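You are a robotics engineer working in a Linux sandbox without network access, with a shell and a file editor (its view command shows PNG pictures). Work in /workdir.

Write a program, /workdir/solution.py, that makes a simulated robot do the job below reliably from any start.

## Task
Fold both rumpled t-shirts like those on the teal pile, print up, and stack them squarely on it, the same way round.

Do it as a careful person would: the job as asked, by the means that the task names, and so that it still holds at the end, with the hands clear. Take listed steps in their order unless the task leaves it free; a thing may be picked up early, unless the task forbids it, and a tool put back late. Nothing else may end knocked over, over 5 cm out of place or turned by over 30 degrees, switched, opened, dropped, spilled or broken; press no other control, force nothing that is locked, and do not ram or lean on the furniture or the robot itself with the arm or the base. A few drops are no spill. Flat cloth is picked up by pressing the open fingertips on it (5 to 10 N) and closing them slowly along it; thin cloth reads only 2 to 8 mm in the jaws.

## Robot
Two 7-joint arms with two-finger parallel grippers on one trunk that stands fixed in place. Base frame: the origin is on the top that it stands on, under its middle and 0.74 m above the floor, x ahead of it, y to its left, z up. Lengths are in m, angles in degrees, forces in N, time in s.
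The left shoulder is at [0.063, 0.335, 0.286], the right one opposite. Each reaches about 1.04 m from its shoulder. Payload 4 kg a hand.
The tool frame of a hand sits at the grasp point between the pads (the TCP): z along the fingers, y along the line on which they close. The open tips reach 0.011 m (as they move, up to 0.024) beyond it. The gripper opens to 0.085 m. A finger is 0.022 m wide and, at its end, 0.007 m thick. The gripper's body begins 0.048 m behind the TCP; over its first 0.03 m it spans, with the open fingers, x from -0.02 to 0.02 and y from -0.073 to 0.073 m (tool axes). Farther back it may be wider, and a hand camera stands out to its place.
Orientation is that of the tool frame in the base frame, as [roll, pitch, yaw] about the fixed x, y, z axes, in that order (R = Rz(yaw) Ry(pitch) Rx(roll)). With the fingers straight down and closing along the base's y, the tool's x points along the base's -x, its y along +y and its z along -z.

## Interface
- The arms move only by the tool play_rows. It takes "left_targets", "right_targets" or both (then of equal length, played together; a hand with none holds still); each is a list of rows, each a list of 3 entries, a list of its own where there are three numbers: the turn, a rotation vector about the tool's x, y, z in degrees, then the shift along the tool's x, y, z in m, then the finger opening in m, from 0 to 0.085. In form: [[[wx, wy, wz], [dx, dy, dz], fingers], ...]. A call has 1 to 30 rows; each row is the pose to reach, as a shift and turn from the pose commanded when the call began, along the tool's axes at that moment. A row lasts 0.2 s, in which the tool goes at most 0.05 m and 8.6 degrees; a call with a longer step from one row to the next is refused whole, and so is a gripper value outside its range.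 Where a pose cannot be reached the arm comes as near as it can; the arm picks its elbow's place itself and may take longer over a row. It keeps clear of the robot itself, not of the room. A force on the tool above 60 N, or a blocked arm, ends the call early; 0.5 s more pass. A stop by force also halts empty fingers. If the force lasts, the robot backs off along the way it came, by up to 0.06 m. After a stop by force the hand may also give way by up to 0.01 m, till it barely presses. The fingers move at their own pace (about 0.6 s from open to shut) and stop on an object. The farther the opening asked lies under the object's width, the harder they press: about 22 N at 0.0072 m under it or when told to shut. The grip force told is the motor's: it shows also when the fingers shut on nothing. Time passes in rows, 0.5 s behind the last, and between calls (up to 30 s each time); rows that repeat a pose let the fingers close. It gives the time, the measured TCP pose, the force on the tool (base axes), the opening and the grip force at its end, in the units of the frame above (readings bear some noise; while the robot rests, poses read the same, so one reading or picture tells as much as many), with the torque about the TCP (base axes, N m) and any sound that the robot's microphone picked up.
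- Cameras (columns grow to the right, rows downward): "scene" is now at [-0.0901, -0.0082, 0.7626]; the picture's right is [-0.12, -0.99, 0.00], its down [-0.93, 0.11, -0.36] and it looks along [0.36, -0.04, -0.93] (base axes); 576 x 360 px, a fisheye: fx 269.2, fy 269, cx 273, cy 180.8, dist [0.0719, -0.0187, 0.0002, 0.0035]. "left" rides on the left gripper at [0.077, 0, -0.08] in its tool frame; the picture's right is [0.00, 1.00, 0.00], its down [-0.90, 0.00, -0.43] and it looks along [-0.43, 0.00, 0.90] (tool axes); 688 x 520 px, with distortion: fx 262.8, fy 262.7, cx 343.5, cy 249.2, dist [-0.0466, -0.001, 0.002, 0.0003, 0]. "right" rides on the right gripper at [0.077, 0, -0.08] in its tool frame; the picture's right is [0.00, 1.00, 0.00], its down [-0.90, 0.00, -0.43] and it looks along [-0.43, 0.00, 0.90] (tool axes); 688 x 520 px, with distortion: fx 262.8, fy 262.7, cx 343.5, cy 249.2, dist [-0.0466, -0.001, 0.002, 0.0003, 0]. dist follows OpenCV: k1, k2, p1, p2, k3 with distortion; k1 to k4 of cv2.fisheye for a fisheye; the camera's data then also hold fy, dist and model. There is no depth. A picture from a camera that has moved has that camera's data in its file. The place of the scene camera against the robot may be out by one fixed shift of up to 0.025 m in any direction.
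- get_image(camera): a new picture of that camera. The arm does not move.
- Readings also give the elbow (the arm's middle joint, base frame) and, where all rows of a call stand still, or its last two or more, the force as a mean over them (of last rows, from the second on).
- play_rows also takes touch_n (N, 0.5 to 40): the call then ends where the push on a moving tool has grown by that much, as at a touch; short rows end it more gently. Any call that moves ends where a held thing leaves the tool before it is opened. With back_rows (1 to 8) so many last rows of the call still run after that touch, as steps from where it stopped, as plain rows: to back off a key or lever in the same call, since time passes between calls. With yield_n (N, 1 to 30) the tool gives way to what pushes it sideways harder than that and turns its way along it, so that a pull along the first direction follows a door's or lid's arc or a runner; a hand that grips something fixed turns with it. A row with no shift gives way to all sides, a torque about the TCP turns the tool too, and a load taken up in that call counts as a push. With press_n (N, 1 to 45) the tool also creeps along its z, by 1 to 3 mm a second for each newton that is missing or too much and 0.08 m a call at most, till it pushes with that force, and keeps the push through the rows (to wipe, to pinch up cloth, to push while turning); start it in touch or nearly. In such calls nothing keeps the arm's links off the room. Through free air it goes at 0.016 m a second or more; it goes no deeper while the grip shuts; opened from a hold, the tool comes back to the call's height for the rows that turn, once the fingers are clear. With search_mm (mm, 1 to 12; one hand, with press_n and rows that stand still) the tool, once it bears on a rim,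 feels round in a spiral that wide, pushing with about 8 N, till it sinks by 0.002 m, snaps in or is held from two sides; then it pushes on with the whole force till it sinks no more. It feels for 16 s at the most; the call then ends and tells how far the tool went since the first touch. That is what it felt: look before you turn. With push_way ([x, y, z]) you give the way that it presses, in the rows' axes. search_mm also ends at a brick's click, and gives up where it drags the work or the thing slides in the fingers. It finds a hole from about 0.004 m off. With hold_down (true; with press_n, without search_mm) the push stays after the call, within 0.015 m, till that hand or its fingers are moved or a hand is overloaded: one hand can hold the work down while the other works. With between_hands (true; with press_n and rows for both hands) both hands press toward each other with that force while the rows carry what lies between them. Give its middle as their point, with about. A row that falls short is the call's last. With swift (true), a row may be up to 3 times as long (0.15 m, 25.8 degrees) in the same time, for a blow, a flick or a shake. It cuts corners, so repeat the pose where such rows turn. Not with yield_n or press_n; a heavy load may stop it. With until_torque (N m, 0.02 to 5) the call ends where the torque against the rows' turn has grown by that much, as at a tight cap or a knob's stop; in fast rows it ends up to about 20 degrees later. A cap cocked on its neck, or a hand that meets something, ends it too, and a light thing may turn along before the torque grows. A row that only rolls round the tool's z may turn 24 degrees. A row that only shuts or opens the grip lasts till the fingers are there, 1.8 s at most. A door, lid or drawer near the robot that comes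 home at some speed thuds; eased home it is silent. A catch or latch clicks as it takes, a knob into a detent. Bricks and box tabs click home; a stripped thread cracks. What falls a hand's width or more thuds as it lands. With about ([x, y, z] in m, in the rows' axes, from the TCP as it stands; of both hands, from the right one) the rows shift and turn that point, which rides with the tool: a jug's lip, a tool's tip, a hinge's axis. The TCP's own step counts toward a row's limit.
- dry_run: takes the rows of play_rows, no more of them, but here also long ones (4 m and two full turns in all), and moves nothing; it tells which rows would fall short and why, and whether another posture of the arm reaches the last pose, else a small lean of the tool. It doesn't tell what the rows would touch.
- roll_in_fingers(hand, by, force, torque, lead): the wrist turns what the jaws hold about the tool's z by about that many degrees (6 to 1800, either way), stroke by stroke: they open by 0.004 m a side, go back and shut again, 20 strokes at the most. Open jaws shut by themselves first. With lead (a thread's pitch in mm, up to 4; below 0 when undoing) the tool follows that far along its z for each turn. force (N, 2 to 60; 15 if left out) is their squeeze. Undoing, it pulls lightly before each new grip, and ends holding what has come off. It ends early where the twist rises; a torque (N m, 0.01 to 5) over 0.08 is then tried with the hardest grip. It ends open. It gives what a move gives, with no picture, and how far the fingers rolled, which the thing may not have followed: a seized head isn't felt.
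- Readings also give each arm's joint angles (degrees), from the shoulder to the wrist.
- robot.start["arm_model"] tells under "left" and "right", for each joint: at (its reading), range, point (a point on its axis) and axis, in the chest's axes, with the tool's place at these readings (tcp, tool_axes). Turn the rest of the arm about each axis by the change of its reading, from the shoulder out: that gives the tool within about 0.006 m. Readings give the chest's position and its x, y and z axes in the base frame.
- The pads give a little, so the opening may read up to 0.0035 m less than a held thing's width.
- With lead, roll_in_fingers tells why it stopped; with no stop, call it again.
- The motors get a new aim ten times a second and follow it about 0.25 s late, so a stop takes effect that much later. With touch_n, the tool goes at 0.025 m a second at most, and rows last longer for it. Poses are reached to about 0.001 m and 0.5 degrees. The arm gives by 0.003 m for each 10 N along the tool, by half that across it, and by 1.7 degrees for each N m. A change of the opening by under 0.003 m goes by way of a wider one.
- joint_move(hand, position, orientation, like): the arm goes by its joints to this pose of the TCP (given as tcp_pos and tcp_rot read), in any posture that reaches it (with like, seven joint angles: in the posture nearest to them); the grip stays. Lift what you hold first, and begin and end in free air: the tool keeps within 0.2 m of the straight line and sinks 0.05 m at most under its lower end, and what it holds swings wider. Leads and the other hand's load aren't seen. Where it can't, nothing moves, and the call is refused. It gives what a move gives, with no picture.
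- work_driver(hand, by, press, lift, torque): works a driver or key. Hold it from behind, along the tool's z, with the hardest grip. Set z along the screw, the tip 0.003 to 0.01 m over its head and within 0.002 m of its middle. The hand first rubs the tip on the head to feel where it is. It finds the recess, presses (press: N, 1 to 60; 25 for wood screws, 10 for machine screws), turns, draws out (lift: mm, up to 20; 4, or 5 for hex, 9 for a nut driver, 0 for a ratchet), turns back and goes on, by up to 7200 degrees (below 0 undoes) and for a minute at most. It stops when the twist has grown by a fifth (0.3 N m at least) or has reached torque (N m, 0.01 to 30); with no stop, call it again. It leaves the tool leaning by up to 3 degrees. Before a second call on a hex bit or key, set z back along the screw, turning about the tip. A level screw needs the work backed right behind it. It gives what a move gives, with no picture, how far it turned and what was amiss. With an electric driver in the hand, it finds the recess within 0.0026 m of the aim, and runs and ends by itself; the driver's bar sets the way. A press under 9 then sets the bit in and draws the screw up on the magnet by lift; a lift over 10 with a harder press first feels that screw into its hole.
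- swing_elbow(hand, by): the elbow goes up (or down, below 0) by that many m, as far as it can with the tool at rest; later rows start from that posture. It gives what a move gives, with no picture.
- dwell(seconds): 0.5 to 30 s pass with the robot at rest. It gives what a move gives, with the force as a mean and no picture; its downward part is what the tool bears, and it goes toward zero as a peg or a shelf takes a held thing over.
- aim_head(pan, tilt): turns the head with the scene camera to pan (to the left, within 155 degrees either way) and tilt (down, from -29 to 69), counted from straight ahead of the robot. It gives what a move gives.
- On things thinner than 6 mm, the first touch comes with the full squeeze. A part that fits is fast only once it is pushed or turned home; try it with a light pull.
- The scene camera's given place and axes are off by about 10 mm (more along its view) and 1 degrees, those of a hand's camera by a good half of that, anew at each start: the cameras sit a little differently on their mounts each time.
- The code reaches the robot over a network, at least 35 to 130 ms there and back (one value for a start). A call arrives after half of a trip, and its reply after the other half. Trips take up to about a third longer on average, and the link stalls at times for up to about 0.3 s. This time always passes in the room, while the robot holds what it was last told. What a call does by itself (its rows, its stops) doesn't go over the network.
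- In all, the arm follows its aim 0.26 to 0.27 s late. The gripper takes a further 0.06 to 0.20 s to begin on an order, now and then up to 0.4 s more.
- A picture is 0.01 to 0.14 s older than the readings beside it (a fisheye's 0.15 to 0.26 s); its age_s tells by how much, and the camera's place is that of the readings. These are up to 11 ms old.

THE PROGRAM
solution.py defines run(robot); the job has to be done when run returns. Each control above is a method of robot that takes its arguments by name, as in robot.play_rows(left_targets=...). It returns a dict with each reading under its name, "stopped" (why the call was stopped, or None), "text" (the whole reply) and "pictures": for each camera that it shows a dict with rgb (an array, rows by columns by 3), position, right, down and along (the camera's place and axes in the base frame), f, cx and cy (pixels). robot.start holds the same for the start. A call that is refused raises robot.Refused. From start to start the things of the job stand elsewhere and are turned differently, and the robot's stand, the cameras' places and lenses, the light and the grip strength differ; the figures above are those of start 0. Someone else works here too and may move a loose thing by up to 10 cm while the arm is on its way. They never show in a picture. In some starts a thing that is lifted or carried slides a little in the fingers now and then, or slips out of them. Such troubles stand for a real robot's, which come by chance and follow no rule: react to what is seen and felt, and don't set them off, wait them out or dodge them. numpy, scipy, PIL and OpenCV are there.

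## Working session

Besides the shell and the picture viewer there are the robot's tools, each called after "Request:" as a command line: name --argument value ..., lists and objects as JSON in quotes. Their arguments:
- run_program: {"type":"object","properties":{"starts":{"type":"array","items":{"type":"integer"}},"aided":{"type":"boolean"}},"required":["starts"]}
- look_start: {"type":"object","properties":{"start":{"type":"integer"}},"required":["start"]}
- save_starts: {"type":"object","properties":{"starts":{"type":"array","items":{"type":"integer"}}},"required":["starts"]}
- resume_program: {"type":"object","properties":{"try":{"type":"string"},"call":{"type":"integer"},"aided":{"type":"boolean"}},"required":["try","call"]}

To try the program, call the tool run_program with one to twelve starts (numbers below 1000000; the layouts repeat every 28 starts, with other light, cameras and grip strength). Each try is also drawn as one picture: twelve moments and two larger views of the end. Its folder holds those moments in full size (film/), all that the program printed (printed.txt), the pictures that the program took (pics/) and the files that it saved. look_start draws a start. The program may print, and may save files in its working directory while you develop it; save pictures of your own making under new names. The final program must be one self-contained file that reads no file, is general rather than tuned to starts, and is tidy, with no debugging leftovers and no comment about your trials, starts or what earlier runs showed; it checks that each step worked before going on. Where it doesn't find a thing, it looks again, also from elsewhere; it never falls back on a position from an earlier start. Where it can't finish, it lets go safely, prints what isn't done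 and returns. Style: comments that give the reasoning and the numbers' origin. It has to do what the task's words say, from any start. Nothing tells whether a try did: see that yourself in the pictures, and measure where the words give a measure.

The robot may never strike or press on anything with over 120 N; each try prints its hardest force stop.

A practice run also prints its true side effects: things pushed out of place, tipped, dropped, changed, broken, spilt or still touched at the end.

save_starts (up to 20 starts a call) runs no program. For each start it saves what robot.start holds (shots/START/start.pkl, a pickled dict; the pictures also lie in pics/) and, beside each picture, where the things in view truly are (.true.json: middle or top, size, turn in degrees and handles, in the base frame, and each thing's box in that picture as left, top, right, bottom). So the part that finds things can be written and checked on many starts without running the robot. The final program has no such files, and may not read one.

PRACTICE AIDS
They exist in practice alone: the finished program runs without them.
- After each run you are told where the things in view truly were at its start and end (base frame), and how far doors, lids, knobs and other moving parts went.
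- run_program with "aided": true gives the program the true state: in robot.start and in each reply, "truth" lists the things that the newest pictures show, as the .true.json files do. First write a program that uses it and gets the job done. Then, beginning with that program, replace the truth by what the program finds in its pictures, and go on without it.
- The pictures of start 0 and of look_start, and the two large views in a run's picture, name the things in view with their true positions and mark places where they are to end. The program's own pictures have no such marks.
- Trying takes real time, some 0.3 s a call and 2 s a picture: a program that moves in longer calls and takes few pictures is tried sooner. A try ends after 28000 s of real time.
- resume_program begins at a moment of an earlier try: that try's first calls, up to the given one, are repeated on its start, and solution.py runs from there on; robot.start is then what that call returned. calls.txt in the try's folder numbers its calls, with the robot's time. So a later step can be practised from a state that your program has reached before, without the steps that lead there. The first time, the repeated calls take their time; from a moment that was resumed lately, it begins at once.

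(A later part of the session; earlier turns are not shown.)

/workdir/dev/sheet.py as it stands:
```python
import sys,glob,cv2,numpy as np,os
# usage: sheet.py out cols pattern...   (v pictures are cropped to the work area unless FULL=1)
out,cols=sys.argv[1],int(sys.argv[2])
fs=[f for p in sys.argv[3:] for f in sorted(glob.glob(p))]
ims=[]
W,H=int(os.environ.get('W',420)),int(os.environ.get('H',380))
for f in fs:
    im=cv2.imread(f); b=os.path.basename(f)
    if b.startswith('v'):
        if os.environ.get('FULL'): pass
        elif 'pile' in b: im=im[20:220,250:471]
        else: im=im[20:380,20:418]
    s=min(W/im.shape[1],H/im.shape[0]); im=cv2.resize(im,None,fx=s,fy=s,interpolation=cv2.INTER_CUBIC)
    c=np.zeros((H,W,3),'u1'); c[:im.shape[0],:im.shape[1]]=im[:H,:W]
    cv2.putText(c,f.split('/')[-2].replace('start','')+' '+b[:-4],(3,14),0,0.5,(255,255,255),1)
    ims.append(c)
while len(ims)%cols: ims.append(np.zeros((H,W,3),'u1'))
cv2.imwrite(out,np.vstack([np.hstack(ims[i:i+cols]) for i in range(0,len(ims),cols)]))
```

View /tmp/a.png

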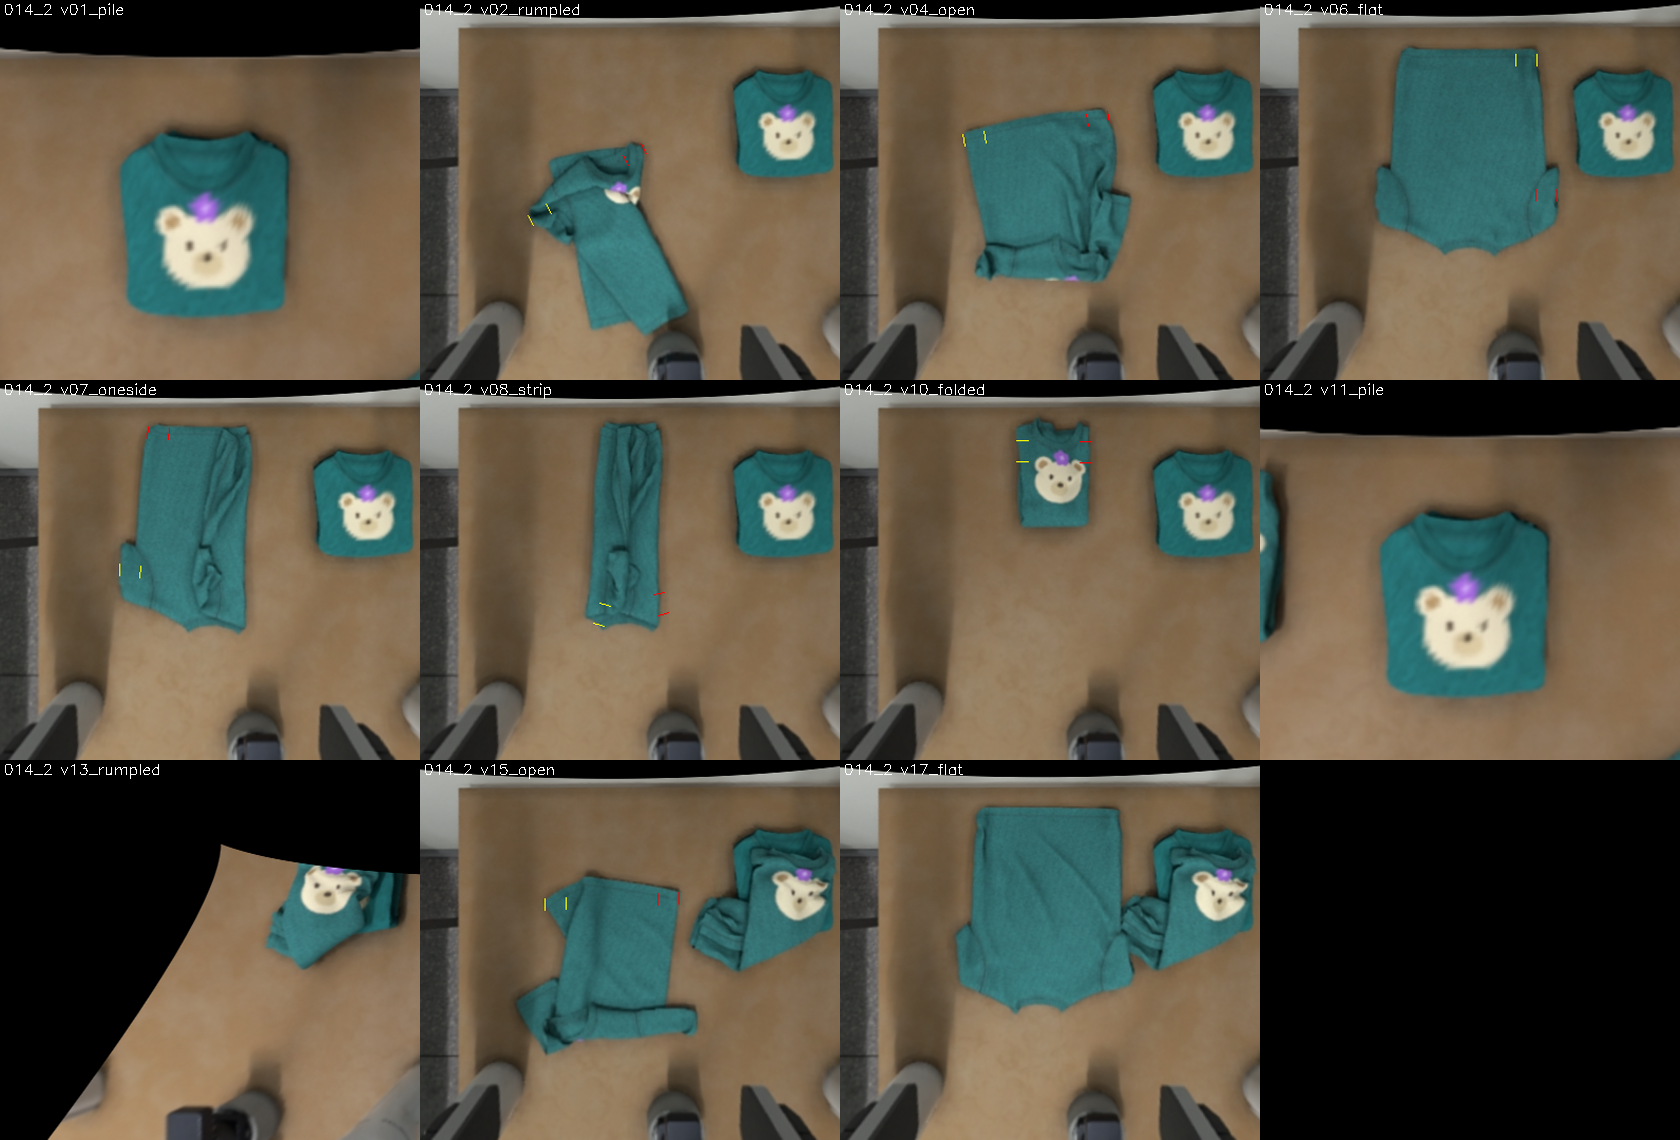

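View /tmp/b.png

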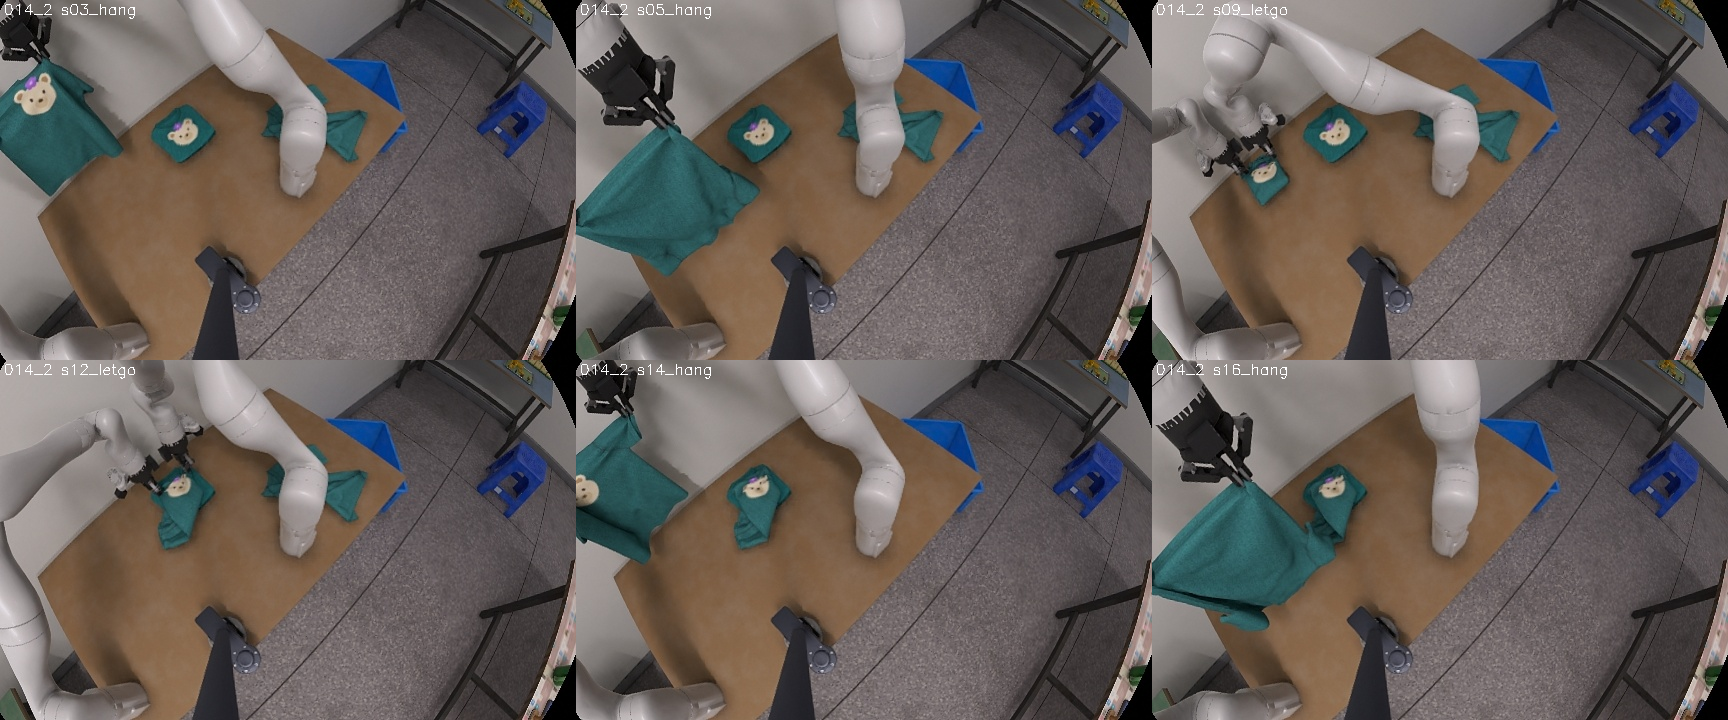

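```bash
cd /workdir && python3 dev/sheet.py /tmp/a.png 4 'runs/014_start9/v*.png' ; python3 dev/sheet.py /tmp/b.png 4 'runs/014_start5/v0[28]*.png' 'runs/014_start5/v1*.png'; grep -v '^ #' runs/014_start9/log.txt | cut -c1-130 | grep -v FIT; echo; grep -v '^ #' runs/014_start5/log.txt | cut -c1-130| grep -v FIT
```

```text
start 9 roll 0.0
PILE Frame(centre=array([ 0.39134738, -0.19945971]), heading=np.float64(1.4546664483324578), length=np.float64(0.18711223154345208
SURVEY Room(far_edge=np.float64(0.5820000000000001), pile=Frame(centre=array([ 0.39134738, -0.19945971]), heading=np.float64(1.454
STEP rumpled v02_rumpled.png call=17 t=28.4 area=0.058 print=0.0015 STATE=[[[-0.00012, 0.00279, -0.00239, -0.00431, -0.00213, -0.0
PINCH rumpled [[0.178, 0.326, 209.268, -30.0, 0.0], [0.28, 0.144, 209.268, 0.0, 0.0]] w [3.2, 4.4]
     !! stopped in row 6 (left hand): the force on the tool changed by as much as was asked; the commanded pose now lies on the ro
SPAN 0.213
STEP open v04_open.png call=28 t=51.3 area=0.075 print=0.0001 STATE=[[[-0.00012, 0.00279, -0.00239, -0.00431, -0.00213, -0.00255],
PINCH open [[0.382, 0.19, 184.764, 0.0, 0.0], [0.4, -0.026, 184.764, 0.0, 0.0]] w [4.7, 2.7]
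     !! stopped in row 4 (left hand): the force on the tool changed by as much as was asked; the commanded pose now lies on the ro
SPAN 0.202
STEP flat v06_flat.png call=39 t=74.8 area=0.101 print=0.0000 STATE=[[[-0.00012, 0.00279, -0.00239, -0.00431, -0.00213, -0.00255],
PINCH flat [[0.272, 0.24, 175.365, -5.0, 0.0], [0.248, -0.056, 175.365, 0.0, 0.0]] w [3.9, 5.2]
     !! stopped in row 5 (left hand): the force on the tool changed by as much as was asked; the commanded pose now lies on the ro
SPAN 0.294
STEP open v08_open.png call=50 t=98.5 area=0.105 print=0.0004 STATE=[[[-0.00012, 0.00279, -0.00239, -0.00431, -0.00213, -0.00255],
PINCH open [[0.386, 0.224, 185.618, 0.0, 0.0], [0.41, -0.02, 185.618, 0.0, 0.0]] w [5.3, 4.5]
     !! stopped in row 4 (left hand): the force on the tool changed by as much as was asked; the commanded pose now lies on the ro
SPAN 0.229
STEP flat v10_flat.png call=61 t=121.2 area=0.107 print=0.0000 STATE=[[[-0.00012, 0.00279, -0.00239, -0.00431, -0.00213, -0.00255]
PINCH flat [[0.23, 0.236, 185.675, -15.0, 0.0], [0.262, -0.086, 185.675, 0.0, 0.0]] w [4.0, 4.5]
     !! stopped in row 6 (left hand): the force on the tool changed by as much as was asked; the commanded pose now lies on the ro
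SPAN 0.334
STEP open v12_open.png call=72 t=143.8 area=0.110 print=0.0003 STATE=[[[-0.00012, 0.00279, -0.00239, -0.00431, -0.00213, -0.00255]
PINCH open [[0.416, 0.216, 176.743, 0.0, 0.0], [0.402, -0.03, 176.743, 0.0, 0.0]] w [3.7, 3.8]
     !! stopped in row 4 (left hand): the force on the tool changed by as much as was asked; the commanded pose now lies on the ro
SPAN 0.232
STEP flat v14_flat.png call=83 t=166.7 area=0.108 print=0.0000 STATE=[[[-0.00012, 0.00279, -0.00239, -0.00431, -0.00213, -0.00255]
PINCH flat [[0.248, -0.067, 179.402, 0.0, 0.0], [0.511, -0.028, 179.402, 10.0, 0.0]] w [5.1, 3.6]
STEP one side v15_oneside.png call=91 t=182.8 area=0.078 print=0.0000 STATE=[[[-0.00012, 0.00279, -0.00239, -0.00431, -0.00213, -0
PINCH one side [[0.518, 0.182, 178.213, 15.0, 0.0], [0.269, 0.236, 178.213, 0.0, 0.0]] w [4.3, 4.3]
STEP strip v16_strip.png call=99 t=198.9 area=0.044 print=0.0000 STATE=[[[-0.00012, 0.00279, -0.00239, -0.00431, -0.00213, -0.0025
PINCH strip [[0.181, 0.133, 250.808, 5.0, 0.0], [0.193, 0.023, 100.808, -10.0, 0.0]] w [2.2, 0.1]
PINCH strip [[0.201, 0.024, 100.808, -10.0, 0.0]] w [0.2]
PINCH strip [[0.209, 0.026, 100.808, -10.0, 0.0]] w [0.0]
PRINT Setback: a hand holds no cloth.
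STEP strip v18_strip.png call=114 t=224.4 area=0.043 print=0.0000 STATE=[[[-0.00012, 0.00279, -0.00239, -0.00431, -0.00213, -0.002

start 5 roll 0.0
PILE Frame(centre=array([ 0.43950716, -0.14736219]), heading=np.float64(-0.38018046104810965), length=np.float64(0.189624450460551
SURVEY Room(far_edge=np.float64(0.628), pile=Frame(centre=array([ 0.43950716, -0.14736219]), heading=np.float64(-0.380180461048109
STEP rumpled v02_rumpled.png call=15 t=25.3 area=0.060 print=0.0019 STATE=[[[0.00013, -0.00301, -0.00351, 0.00974, 0.00132, 0.0031
PRINT Setback: there is no clear way for the hands.
STEP rumpled v03_rumpled.png call=16 t=25.3 area=0.060 print=0.0018 STATE=[[[0.00013, -0.00301, -0.00351, 0.00974, 0.00132, 0.0031
PRINT Setback: there is no clear way for the hands.
STEP rumpled v04_rumpled.png call=17 t=25.3 area=0.060 print=0.0019 STATE=[[[0.00013, -0.00301, -0.00351, 0.00974, 0.00132, 0.0031
PRINT Setback: there is no clear way for the hands.
STEP rumpled v05_rumpled.png call=18 t=25.3 area=0.060 print=0.0020 STATE=[[[0.00013, -0.00301, -0.00351, 0.00974, 0.00132, 0.0031
PRINT Setback: there is no clear way for the hands.
STEP rumpled v06_rumpled.png call=19 t=25.3 area=0.060 print=0.0020 STATE=[[[0.00013, -0.00301, -0.00351, 0.00974, 0.00132, 0.0031
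PRINT Setback: there is no clear way for the hands.
STEP rumpled v07_rumpled.png call=20 t=25.3 area=0.060 print=0.0019 STATE=[[[0.00013, -0.00301, -0.00351, 0.00974, 0.00132, 0.0031
PRINT Setback: there is no clear way for the hands.
STEP rumpled v08_rumpled.png call=21 t=25.3 area=0.061 print=0.0022 STATE=[[[0.00013, -0.00301, -0.00351, 0.00974, 0.00132, 0.0031
PINCH rumpled [[0.306, 0.14, 91.054, 0.0, 0.0], [-0.02, 0.134, 271.054, 0.0, 0.0]] w [3.8, 3.0]
SPAN 0.354
STEP open v10_open.png call=32 t=58.1 area=0.076 print=0.0048 STATE=[[[0.00013, -0.00301, -0.00351, 0.00974, 0.00132, 0.00311], [-
PINCH open [[0.35, 0.35, 186.297, 0.0, 0.0], [0.382, 0.06, 186.297, 0.0, 0.0]] w [3.3, 4.8]
     !! stopped in row 5 (left hand): the force on the tool changed by as much as was asked; the commanded pose now lies on the ro
SPAN 0.289
STEP flat v12_flat.png call=43 t=81.7 area=0.114 print=0.0069 STATE=[[[0.00013, -0.00301, -0.00351, 0.00974, 0.00132, 0.00311], [-
PINCH flat [[0.316, 0.286, 268.196, 0.0, 0.0], [0.57, 0.278, 268.196, 25.0, 0.0]] w [3.5, 4.3]
     !! stopped in row 5 (left hand): the force on the tool changed by as much as was asked; the commanded pose now lies on the ro
SPAN 0.251
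STEP open v14_open.png call=54 t=108.5 area=0.081 print=0.0002 STATE=[[[0.00013, -0.00301, -0.00351, 0.00974, 0.00132, 0.00311], [
```

View /tmp/a.png

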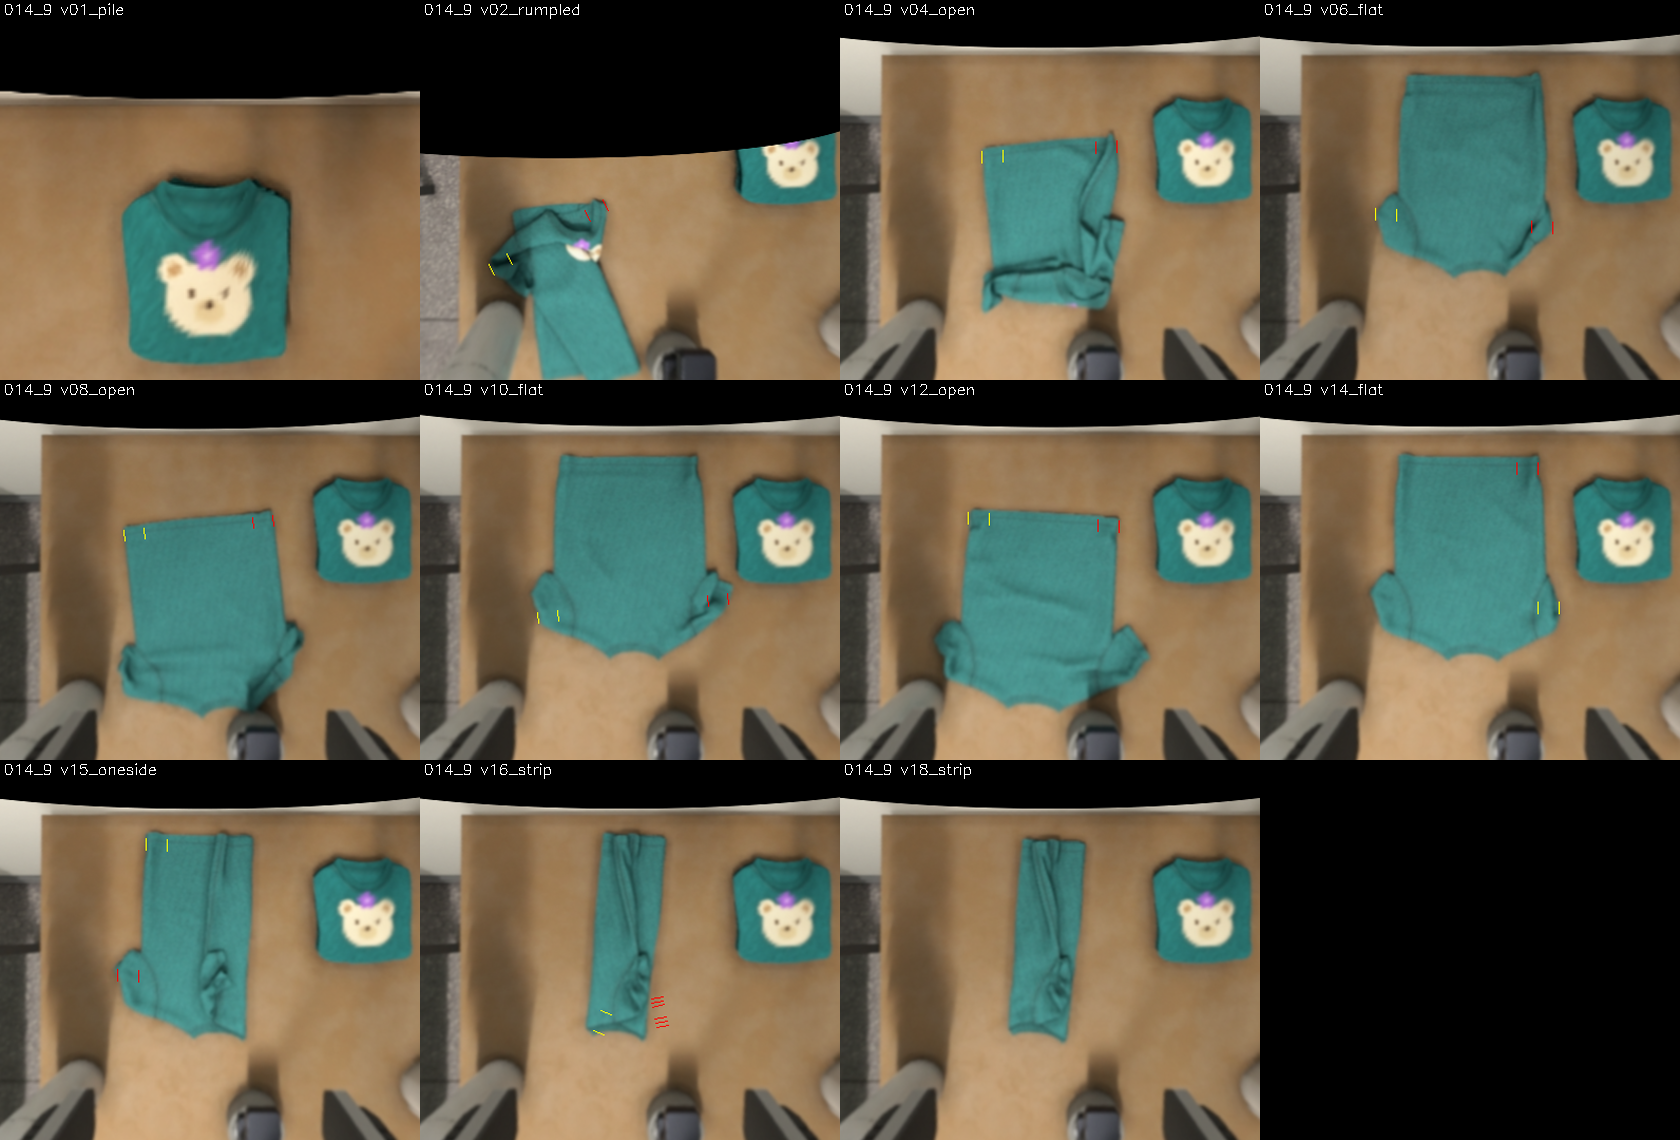

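View /tmp/b.png

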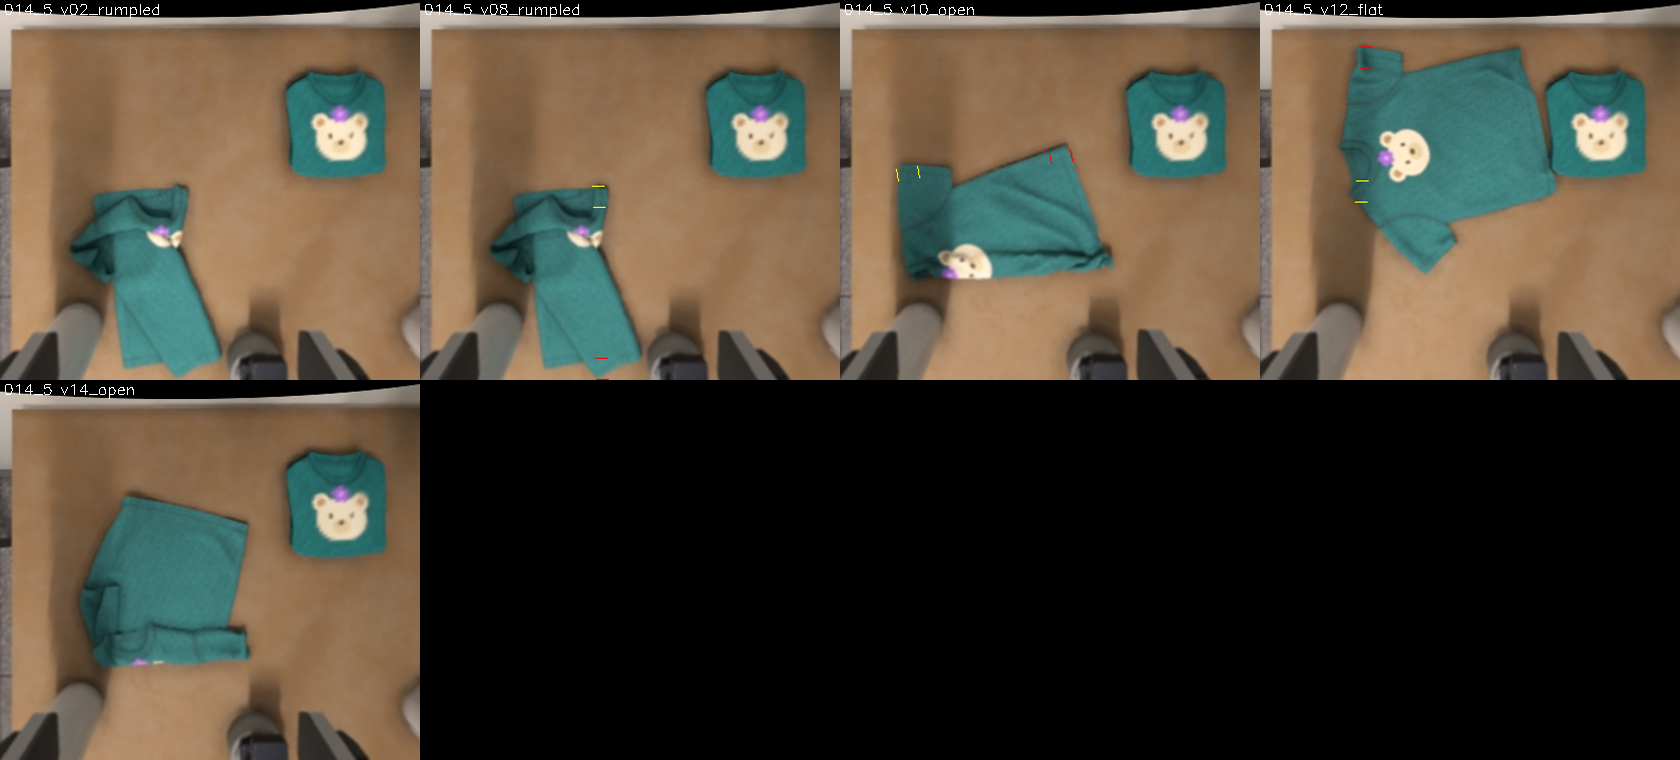

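```bash
cd /workdir && grep -E '^ #|^STEP' runs/014_start2/log.txt | sed -E 's/F\[[^]]*\]//g; s/real=[0-9]+//; s/STATE.*//' | cut -c1-220 | sed -n 1,75p
```

```text
 #1 t=8.0   |l29 [0.355 0.1 0.424]  w=85.3 g=0 j[29 3 -16 82 8 87 -45] |r29 [0.355 -0.351 0.423]  w=85.2 g=0 j[-6 -10 -1 94 -1 85 6]
 #4 t=12.9   |l15 [0.438 -0.098 0.324]  w=85.3 g=0 j[43 32 -3 61 -6 81 -130] |r15 [0.33 -0.552 0.324]  w=85.2 g=0 j[-24 6 18 98 -2 77 42]
 #6 t=16.5   |l13 [0.367 -0.122 0.183]  w=85.3 g=0 j[46 39 -18 75 12 68 -65] |r13 [0.329 -0.552 0.324]  w=85.2 g=0 j[-24 5 18 98 -2 77 42]
 #8 t=20.5   |l14 [0.415 -0.174 0.322]  w=85.3 g=0 j[31 34 -40 68 20 65 3] |r14 [0.33 -0.552 0.324]  w=85.2 g=0 j[-24 5 18 98 -2 77 42]
 #10 t=23.9   |l12 [0.312 0.084 0.444]  w=85.3 g=0 j[26 4 -23 78 5 95 -48] |r12 [0.387 -0.201 0.293]  w=85.2 g=0 j[12 5 -12 105 3 66 -25]
 #12 t=25.4   |l1 [0.328 0.083 0.444]  w=85.3 g=0 j[26 6 -23 76 6 95 -47] |r1 [0.386 -0.202 0.294]  w=85.2 g=0 j[11 4 -12 105 3 66 -25]
 #14 t=26.7   |l1 [0.328 0.087 0.444]  w=85.3 g=0 j[25 5 -22 77 5 95 -46] |r1 [0.389 -0.198 0.294]  w=85.2 g=0 j[12 5 -13 104 3 66 -26]
STEP rumpled v02_rumpled.png call=15 t=26.7 area=0.060 print=0.0015 
 #16 t=30.3   |l11 [0.276 0.254 0.078]  w=40.2 g=0 j[1 22 -11 137 -6 28 -38] |r11 [0.387 0.072 0.08]  w=40.4 g=0 j[39 44 -20 89 18 50 -33]
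 #18 t=32.0   |l3 [0.276 0.254 0.028]  w=40.2 g=0 j[2 32 -10 140 -6 16 -38] |r3 [0.386 0.072 0.027]  w=40.4 g=0 j[40 49 -18 91 20 44 -34]
 #19 t=34.5  press_n=7.0 |l9 [0.277 0.253 0.028]  w=6.4 g=4 j[3 32 -10 140 -6 15 -38] |r9 [0.387 0.075 0.027]  w=4.2 g=32 j[40 49 -18 90 19 43 -34]
 #20 t=38.0   |l14 [0.536 0.193 0.473]  w=3.1 g=32 j[16 25 -1 43 2 107 -17] |r14 [0.534 0.002 0.471]  w=4.2 g=32 j[38 34 -8 30 16 105 -39]
 #21 t=39.8  touch_n=1.5 |l18 [0.537 0.21 0.473]  w=3.6 g=32 j[14 24 -1 45 2 106 -15] |r18 [0.534 -0.015 0.472]  w=4.2 g=32 j[36 32 -9 35 15 103 -38]
 #23 t=44.0   |l17 [0.198 0.208 0.038]  w=3.4 g=32 j[17 34 -12 138 -5 26 -23] |r17 [0.19 -0.012 0.038]  w=4.2 g=32 j[62 33 -8 126 12 22 -80]
 #24 t=45.9   |l4 [0.199 0.208 0.088]  w=40.4 g=0 j[16 24 -14 136 -6 38 -23] |r4 [0.19 -0.011 0.088]  w=40.6 g=0 j[60 26 -11 123 10 32 -77]
 #25 t=48.9   |l11 [0.327 0.087 0.442]  w=85.1 g=0 j[27 5 -20 77 6 95 -47] |r11 [0.388 -0.197 0.294]  w=85.1 g=0 j[23 4 0 105 2 66 -24]
STEP open v04_open.png call=26 t=48.9 area=0.082 print=0.0001 
 #27 t=52.4   |l11 [0.416 0.224 0.079]  w=40.6 g=0 j[11 29 -7 118 6 33 -31] |r11 [0.453 -0.009 0.078]  w=40.2 g=0 j[37 41 -4 92 4 47 -33]
 #29 t=54.1   |l3 [0.417 0.224 0.027]  w=40.6 g=0 j[13 36 -5 120 7 23 -32] |r3 [0.454 -0.011 0.027]  w=40.2 g=0 j[37 46 -3 93 4 40 -33]
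 #30 t=56.5  press_n=7.0 |l9 [0.419 0.222 0.026]  w=5.8 g=4 j[13 37 -5 120 7 23 -32] |r9 [0.454 -0.007 0.025]  w=2.9 g=32 j[37 47 -4 93 4 40 -33]
 #31 t=60.0   |l13 [0.249 0.192 0.473]  w=3.1 g=32 j[15 -9 -16 84 -2 106 -31] |r13 [0.248 -0.018 0.474]  w=2.9 g=32 j[53 9 -8 66 1 106 -60]
 #32 t=61.5  touch_n=1.5 |l11 [0.25 0.203 0.474]  w=3.1 g=31 j[14 -10 -14 84 -2 106 -29] |r11 [0.249 -0.029 0.473]  w=2.9 g=32 j[52 8 -8 68 1 105 -59]
 #34 t=65.9   |l18 [0.56 0.198 0.036]  w=3.1 g=32 j[17 41 0 108 14 18 -30] |r18 [0.56 -0.026 0.033]  w=2.9 g=32 j[39 48 6 91 9 30 -43]
 #35 t=67.8   |l4 [0.559 0.2 0.086]  w=39.9 g=0 j[16 35 -1 106 14 24 -29] |r4 [0.559 -0.027 0.084]  w=40.1 g=0 j[39 43 5 90 9 36 -42]
 #36 t=71.6   |l12 [0.329 0.086 0.443]  w=85.3 g=0 j[32 5 -16 77 5 95 -46] |r12 [0.39 -0.198 0.294]  w=85.4 g=0 j[24 4 1 105 2 66 -24]
STEP flat v06_flat.png call=37 t=71.6 area=0.110 print=0.0000 
 #38 t=76.2   |l12 [0.559 -0.026 0.08]  w=41.1 g=0 j[37 47 -6 82 22 42 -55] |r12 [0.31 -0.064 0.079]  w=40.0 g=0 j[43 29 -4 120 4 32 -51]
 #40 t=77.9   |l3 [0.56 -0.026 0.031]  w=41.1 g=0 j[38 51 -4 83 22 36 -57] |r3 [0.311 -0.065 0.027]  w=40.7 g=0 j[44 36 -3 122 5 23 -52]
 #41 t=80.3  press_n=7.0 |l9 [0.563 -0.027 0.028]  w=4.4 g=11 j[38 52 -4 83 23 36 -57] |r9 [0.312 -0.063 0.028]  w=6.0 g=6 j[44 36 -3 122 5 22 -52]
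 #42 t=83.0   |l10 [0.557 0.033 0.036]  w=4.4 g=11 j[33 47 -4 92 23 30 -53] |r10 [0.308 0.07 0.039]  w=5.9 g=5 j[62 41 1 104 7 33 -66]
 #43 t=84.9   |l4 [0.556 0.034 0.087]  w=40.1 g=0 j[32 42 -6 91 21 37 -51] |r4 [0.308 0.071 0.089]  w=40.0 g=0 j[62 36 1 102 6 41 -65]
 #44 t=88.7   |l12 [0.329 0.086 0.444]  w=85.1 g=0 j[30 5 -17 76 5 95 -46] |r12 [0.388 -0.199 0.294]  w=85.3 g=0 j[31 4 8 105 2 67 -24]
STEP one side v07_oneside.png call=45 t=88.7 area=0.079 print=0.0000 
 #46 t=92.9   |l13 [0.317 0.233 0.079]  w=40.4 g=0 j[16 22 -6 136 5 23 -21] |r13 [0.571 0.178 0.076]  w=39.9 g=0 j[56 61 12 52 7 57 -60]
 #48 t=94.6   |l3 [0.318 0.232 0.027]  w=40.4 g=1 j[18 31 -3 138 6 11 -22] |r3 [0.57 0.18 0.03]  w=39.9 g=0 j[57 64 12 54 7 51 -61]
 #49 t=97.0  press_n=7.0 |l9 [0.318 0.231 0.028]  w=7.7 g=4 j[18 31 -3 138 6 11 -22] |r9 [0.574 0.181 0.028]  w=4.0 g=32 j[56 65 12 54 7 50 -61]
 #50 t=99.7   |l10 [0.303 0.096 0.04]  w=4.1 g=32 j[49 31 3 130 7 15 -49] |r10 [0.564 0.104 0.036]  w=4.0 g=32 j[50 57 8 67 6 47 -54]
 #51 t=101.6   |l4 [0.304 0.097 0.09]  w=40.2 g=0 j[48 23 2 128 6 25 -47] |r4 [0.564 0.103 0.086]  w=39.9 g=0 j[50 53 8 66 6 52 -53]
 #52 t=104.8   |l12 [0.327 0.088 0.444]  w=85.5 g=0 j[45 4 0 77 3 95 -44] |r12 [0.386 -0.198 0.295]  w=85.1 g=0 j[29 4 5 105 2 66 -25]
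STEP strip v08_strip.png call=53 t=104.8 area=0.047 print=0.0000 
 #54 t=109.3   |l14 [0.231 0.134 0.079]  w=40.4 g=0 j[62 20 7 139 11 21 -137] |r14 [0.253 0.02 0.078]  w=40.1 g=0 j[75 29 19 121 -22 26 -118]
 #56 t=111.6   |l2 [0.231 0.134 0.03]  w=40.4 g=0 j[63 30 9 142 11 8 -138] |r2 [0.252 0.02 0.029]  w=40.1 g=0 j[70 36 13 122 -26 18 -114]
 #57 t=114.0  press_n=7.0 |l9 [0.232 0.132 0.028]  w=5.1 g=7 j[63 31 10 142 11 7 -138] |r9 [0.255 0.022 0.026]  w=3.8 g=9 j[70 36 12 122 -27 17 -113]
 #58 t=117.4   |l13 [0.568 0.114 0.04]  w=4.9 g=5 j[24 49 2 82 -2 49 -109] |r13 [0.535 0.002 0.041]  w=3.6 g=8 j[45 52 22 80 -28 51 -106]
 #60 t=119.4   |l4 [0.567 0.115 0.09]  w=40.3 g=0 j[24 45 3 81 -2 55 -109] |r4 [0.534 0.002 0.091]  w=40.4 g=0 j[46 48 24 79 -26 57 -108]
 #61 t=123.6   |l17 [0.328 0.089 0.445]  w=85.3 g=0 j[30 5 -16 77 5 95 -46] |r17 [0.388 -0.196 0.294]  w=85.0 g=0 j[33 4 10 105 2 66 -24]
STEP folded v10_folded.png call=62 t=123.6 area=0.025 print=0.0066 
 #64 t=129.0   |l16 [0.546 0.136 0.08]  w=40.4 g=0 j[19 44 2 86 -9 53 -101] |r16 [0.544 0.014 0.079]  w=40.1 g=0 j[44 54 22 67 -22 67 -111]
 #66 t=130.7   |l3 [0.546 0.136 0.031]  w=40.4 g=0 j[19 49 2 87 -10 47 -100] |r3 [0.542 0.014 0.029]  w=40.1 g=0 j[44 58 21 69 -23 61 -110]
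 #67 t=133.1  press_n=7.0 |l9 [0.547 0.134 0.031]  w=4.8 g=32 j[19 49 2 87 -10 47 -100] |r9 [0.544 0.014 0.029]  w=4.4 g=7 j[44 58 21 69 -23 61 -110]
 #68 t=138.8   |l24 [0.475 -0.134 0.075]  w=4.0 g=32 j[46 52 -1 68 -4 56 -134] |r24 [0.473 -0.258 0.077]  w=1.9 g=32 j[30 36 30 110 -26 41 -76]
 #70 t=140.8   |l4 [0.476 -0.134 0.125]  w=39.9 g=0 j[46 49 0 65 -4 62 -135] |r4 [0.474 -0.258 0.127]  w=40.0 g=0 j[33 30 33 108 -21 48 -79]
 #71 t=144.5   |l15 [0.328 0.088 0.443]  w=85.2 g=0 j[29 5 -18 77 5 95 -46] |r15 [0.388 -0.196 0.293]  w=84.8 g=0 j[38 5 15 105 1 67 -23]
 #73 t=147.6   |l10 [0.328 0.087 0.443]  w=85.2 g=0 j[29 5 -18 77 5 95 -47] |r10 [0.24 -0.525 0.447]  w=84.8 g=0 j[23 -9 55 86 10 104 34]
STEP rumpled v13_rumpled.png call=74 t=147.6 area=0.064 print=0.0002 
 #75 t=153.7   |l16 [0.236 -0.397 0.076]  w=40.6 g=0 j[72 70 -8 28 1 74 -140] |r16 [0.26 -0.652 0.078]  w=40.1 g=0 j[-22 38 52 119 -43 44 106]
 #77 t=155.5   |l3 [0.239 -0.396 0.029]  w=40.6 g=0 j[72 73 -8 31 1 69 -140] |r3 [0.261 -0.652 0.026]  w=40.1 g=0 j[-28 43 43 121 -51 36 113]
 #78 t=158.0  press_n=7.0 |l9 [0.236 -0.398 0.026]  w=4.4 g=32 j[72 73 -8 32 1 68 -140] |r9 [0.262 -0.652 0.026]  w=3.3 g=32 j[-28 43 43 120 -51 36 112]
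 #79 t=165.6   |l30 [0.462 0.213 0.479]  w=4.1 g=32 j[32 17 25 56 -7 109 -10] |r30 [0.456 -0.019 0.48]  w=3.3 g=32 j[29 26 -29 44 21 106 -48]
 #80 t=167.5   |l2 [0.538 0.213 0.475]  w=4.1 g=32 j[26 25 25 45 -10 107 -7] |r2 [0.532 -0.018 0.473]  w=3.3 g=32 j[29 32 -26 36 26 103 -42]
 #81 t=169.3  touch_n=1.5 |l13 [0.538 0.231 0.474]  w=4.1 g=32 j[25 24 25 47 -10 106 -5] |r13 [0.532 -0.037 0.473]  w=3.3 g=32 j[26 30 -26 41 24 101 -41]
 #83 t=174.5   |l17 [0.2 0.231 0.037]  w=4.1 g=32 j[28 33 8 141 -24 28 3] |r17 [0.19 -0.035 0.04]  w=3.3 g=32 j[53 33 -17 129 26 22 -93]
 #84 t=176.5   |l4 [0.2 0.231 0.087]  w=40.0 g=0 j[32 22 13 139 -18 40 -4] |r4 [0.19 -0.034 0.089]  w=39.7 g=0 j[46 26 -26 126 22 32 -89]
 #85 t=179.6   |l11 [0.326 0.086 0.445]  w=85.3 g=0 j[48 4 4 77 3 95 -44] |r11 [0.389 -0.198 0.294]  w=85.1 g=0 j[4 5 -21 104 4 66 -27]
STEP open v15_open.png call=86 t=179.6 area=0.073 print=0.0000 
 #87 t=183.8   |l11 [0.406 0.22 0.08]  w=40.1 g=0 j[27 28 13 121 -12 32 -8] |r11 [0.416 0.008 0.08]  w=40.1 g=0 j[31 42 -20 95 18 47 -56]
 #89 t=185.7   |l3 [0.405 0.221 0.028]  w=40.1 g=0 j[24 36 9 123 -15 22 -5] |r3 [0.417 0.007 0.027]  w=40.1 g=0 j[32 47 -17 96 19 40 -57]
 #90 t=188.1  press_n=7.0 |l9 [0.407 0.22 0.027]  w=4.2 g=9 j[24 36 9 123 -15 22 -5] |r9 [0.418 0.009 0.026]  w=4.0 g=11 j[33 47 -17 96 20 39 -57]
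 #91 t=191.4   |l13 [0.25 0.184 0.473]  w=4.0 g=8 j[42 -9 4 84 1 105 -39] |r13 [0.253 -0.01 0.473]  w=4.0 g=11 j[40 11 -25 64 5 106 -64]
 #92 t=193.4  touch_n=1.5 |l13 [0.25 0.207 0.473]  w=4.0 g=9 j[41 -11 6 85 1 106 -35] |r13 [0.252 -0.033 0.473]  w=4.0 g=11 j[37 8 -24 68 3 105 -60]
 #94 t=198.2   |l18 [0.556 0.202 0.034]  w=4.0 g=8 j[24 41 11 109 -11 17 -6] |r18 [0.559 -0.03 0.035]  w=4.0 g=10 j[34 47 -3 92 22 30 -54]
 #95 t=200.1   |l4 [0.557 0.203 0.085]  w=40.1 g=0 j[26 35 14 107 -10 24 -7] |r4 [0.559 -0.032 0.084]  w=40.0 g=0 j[32 43 -5 90 21 37 -51]
 #96 t=203.3   |l12 [0.327 0.088 0.446]  w=85.3 g=0 j[52 4 7 77 3 95 -44] |r12 [0.389 -0.198 0.294]  w=85.2 g=0 j[10 5 -15 104 4 66 -26]
STEP flat v17_flat.png call=97 t=203.3 area=0.113 print=0.0000 
```

```bash
cd /workdir && ls runs | tr '\n' ' '; grep -n -A28 'def side' runs/009*/solution.py | head -70; cat dev/mock.py
```

```text
002_start1 004_start0 005_start0 006_start0 006_start1 006_start16 006_start8 007_start1 007_start11 007_start12 007_start18 007_start2 007_start22 007_start7 007_start8 008_start11 008_start12 008_start2 008_start8 009_start8 010_start8 011_start8 012_start8 013_start1 013_start11 013_start12 013_start17 013_start18 013_start2 013_start20 013_start22 013_start6 013_start8 014_start0 014_start1 014_start17 014_start2 014_start24 014_start5 014_start8 014_start9 import sys,pickle,cv2,numpy as np,json,time
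sys.path[:0]=['dev','src']
import main as M, tab
from scipy.spatial.transform import Rotation as R
from scipy import ndimage as ndi
BROWN=np.array([150,108,68.])
def sprite(pic,at,z=0.005,cut=None):
    v=M.View(pic,np.zeros(6),z); bl=M.blobs(v.cloth,0.015); m=min(bl,key=lambda b:np.linalg.norm(M.middle(b)-at))
    rgb=v.rgb*(BROWN/np.median(v.rgb[v.table],0)); return np.dstack([rgb,m*255.]).astype('f4')
def P(r,i): return pickle.load(open(f'runs/{r}/pics.pkl','rb'))[i][1]
def load():
    S={}
    S['A']=sprite(P('013_start1',0),[.23,.15]); S['B']=sprite(P('013_start1',1),[.21,-.56])
    S['open']=sprite(P('008_start8',0),[.3,.11]); S['flat']=sprite(P('008_start8',2),[.35,.11])
    S['one side']=sprite(P('009_start8',0),[.35,.11]); S['strip']=sprite(P('010_start8',0),[.35,.11])
    S['pile']=sprite(pickle.load(open('shots/0/start.pkl','rb'))['pictures']['left'],[.44,-.2],0.035)
    return S
class Mock:
    class Refused(Exception): pass
    def __init__(s,i,S):
        s.i=i; s.S=S; s.start=pickle.load(open(f'shots/{i}/start.pkl','rb')); s.t=0; s.rows=0
        th=json.load(open(f'shots/{i}/pics/000_scene.true.json'))['things']
        s.pile=np.array(max((t for t in th if 'folded' in t['name']),key=lambda t:t['centre'][2])['centre'][:2]); s.off=s.pile-[.443,-.196]
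        s.p={h:np.array(s.start[h+'_tcp_pos']) for h in M.HANDS}; s.R={h:R.from_euler('xyz',s.start[h+'_tcp_rot'],degrees=True) for h in M.HANDS}; s.g={h:.085 for h in M.HANDS}
        s.things={}
        for k,n in enumerate('AB'):
            a1,x1,y1=tab.TAB[1][1][k]; a,x,y=tab.TAB[i][1][k]; s.things[n]=(n,np.array([x1,y1]),a-a1,np.array([x,y]),0.005)
        s.things['pile']=('pile',M.middle(S['pile'][...,3]>0),0,s.pile,0.038)
        rng=np.random.default_rng(i); s.err={h:rng.normal(size=6)*([.003]*3+[.006]*3) for h in M.HANDS}
        c=s.start['pictures']['left']; K=np.array([[c['f'],0,c['cx']],[0,c['fy'],c['cy']],[0,0,1.]]); s.c=c
        uv=np.moveaxis(np.indices((520,688))[::-1],0,-1).astype('f4').reshape(-1,1,2)
        s.rays=np.dstack([cv2.undistortPoints(uv,K,np.array(c['dist'])).reshape(520,688,2),np.ones((520,688))]).astype('f4')
    def reply(s,st=None):
        r={'stopped':st,'text':'','t':round(s.t,1)}
        for h in M.HANDS:
            r.update({h+'_tcp_pos':s.p[h].tolist(),h+'_tcp_rot':s.R[h].as_euler('xyz',degrees=True).tolist(),h+'_wrist_force':[0,0,0],h+'_gripper_width':max(s.g[h],.0035),h+'_finger_force':0,h+'_joint angles':[0]*7,h+'_elbow':[0,0,0]})
        return r
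    def play_rows(s,**k):
        st=None
        for h in M.HANDS:
            rows=k.get(h+'_targets')
            if not rows: continue
            assert 1<=len(rows)<=30
            if 'touch_n' in k: rows=rows[:4]; st='touch'
            p0,R0=s.p[h],s.R[h]
            for w,d,g in rows:
                p,Q=p0+R0.apply(d),R0*R.from_rotvec(w,degrees=True)
                assert np.linalg.norm(p-s.p[h])<=0.05,np.linalg.norm(p-s.p[h]); assert np.degrees((Q*s.R[h].inv()).magnitude())<=8.6; assert 0<=g<=.085
                s.p[h],s.R[h],s.g[h]=p,Q,g
            n=len(rows)
        s.t+=0.2*n+0.6
        return s.reply(st)
    def get_image(s,camera):
        A=s.R[camera].as_matrix(); C=A@np.array([[0,1,0],[-.9023,0,-.431],[-.431,0,.9023]]).T
        pic=dict(s.c,position=s.p[camera]+A@[.077,0,-.08],right=C[:,0],down=C[:,1],along=C[:,2])
        pos,ax=M.camera_pose(pic,s.err[camera]); d=s.rays@ax.T.astype('f4'); d[...,2]=np.minimum(d[...,2],-1e-3)
        hit=lambda z:(pos[:2]+d[...,:2]*((z-pos[2])/d[...,2:])).astype('f4')
        G=hit(0)-s.off; im=np.where(((G[...,0]<.63)&(G[...,0]>-.08)&(G[...,1]<.41)&(G[...,1]>-.82))[...,None],BROWN,[150,150,145.])
        for n,c0,a,c,z in sorted(s.things.values(),key=lambda t:t[4]):
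            L=((hit(z)-c)@np.array([M.unit(a),M.unit(a+90)]).T+c0-M.MAP_ORIGIN)/M.CELL
            w=cv2.remap(s.S[n],L[...,1].astype('f4'),L[...,0].astype('f4'),cv2.INTER_LINEAR); al=w[...,3:]/255; im=im*(1-al)+w[...,:3]*al
        pic['rgb']=im.clip(0,255).astype('u1'); s.t+=.1
        return dict(s.reply(),pictures={camera:pic})
def trial(i,S,verbose=False):
    r=Mock(i,S); out=[]; st={'k':'A'}
    J=type('J',(M.Job,),{})
    def next_step(s,shirt,stage):
        t0=time.process_time(); t1=r.t
        new=M.Job.next_step(s,shirt,stage); k=st['k']; w=s.work_centre()
        if new=='stacked': del r.things[k]; st['k']='B'; r.things['pile']=r.things['pile'][:4]+(s.room.pile_top-.005,)
        elif new=='folded': r.things[k]=('pile',r.things['pile'][1],0,w+[.1,0],0.01)
        else: r.things[k]=(new,np.array([.356,.109]),0,w+([-.02,0] if new=='open' else 0),.005)
        out.append(f'{new}:{r.t-t1:.0f}s/{time.process_time()-t0:.1f}'); return new
    def pinch(s,down,hands):
        if verbose: print('   ',np.round(down[hands][:,[0,1,3,4,5]],3).tolist())
        M.Job.pinch(s,down,hands)
    J.next_step=next_step; J.pinch=pinch
    j=J(r)
    try:
        j.survey(); out.append(f'survey {r.t:.0f}s e={np.round(1000*(j.room.pile.centre-r.pile),1)} top={j.room.pile_top:.3f} edge={j.room.far_edge:.3f} {j.model.length:.3f}x{j.model.width:.3f} h={j.model.heading:.1f}')
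        j.do_shirt(); j.do_shirt()
    except (M.Stuck,M.Setback) as e: out.append('FAIL '+str(e))
    print(i,f't={r.t:.0f}',*out,flush=True)
if __name__=='__main__':
    S=load()
    for i in eval(sys.argv[1]): trial(i,S,len(sys.argv)>2)
```

```bash
cd /workdir && ls runs/014_start5/pics | head -40; cat runs/014_start5/pics/015_left.json; echo; head -30 runs/014_start5/calls.txt | cut -c1-150; grep -n -B2 -A25 'mirror\|0.0835' runs/009_start8/solution.py | tail -70
```

```text
000_left.json
000_left.png
000_right.json
000_right.png
000_scene.json
000_scene.png
003_left.json
003_left.png
004_right.json
004_right.png
006_left.json
006_left.png
009_left.json
009_left.png
011_left.json
011_left.png
014_right.json
014_right.png
016_right.json
016_right.png
018_left.json
018_left.png
019_left.json
019_left.png
020_left.json
020_left.png
022_left.json
022_left.png
023_left.json
023_left.png
024_left.json
024_left.png
025_left.json
025_left.png
028_left.json
028_left.png
034_scene.json
034_scene.png
039_left.json
039_left.png

1 6.1 s play_rows
2 6.2 s get_image
3 6.5 s get_image
4 10.7 s play_rows
5 10.8 s get_image
6 14.2 s play_rows
7 14.3 s get_image
8 17.9 s play_rows
9 17.9 s get_image
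10 22.0 s play_rows
11 22.0 s get_image
12 24.1 s play_rows
13 24.1 s get_image
14 25.3 s play_rows
15 25.3 s get_image
16 26.5 s get_image
17 27.7 s get_image
18 28.9 s get_image
19 30.1 s get_image
20 31.3 s get_image
21 32.5 s get_image
22 38.4 s play_rows
23 38.4 s get_image
24 39.9 s play_rows
25 42.3 s play_rows
26 47.4 s play_rows
27 49.2 s play_rows
28 49.2 s get_image
29 53.3 s play_rows
30 55.1 s play_rowscat: runs/014_start5/pics/015_left.json: No such file or directory
```

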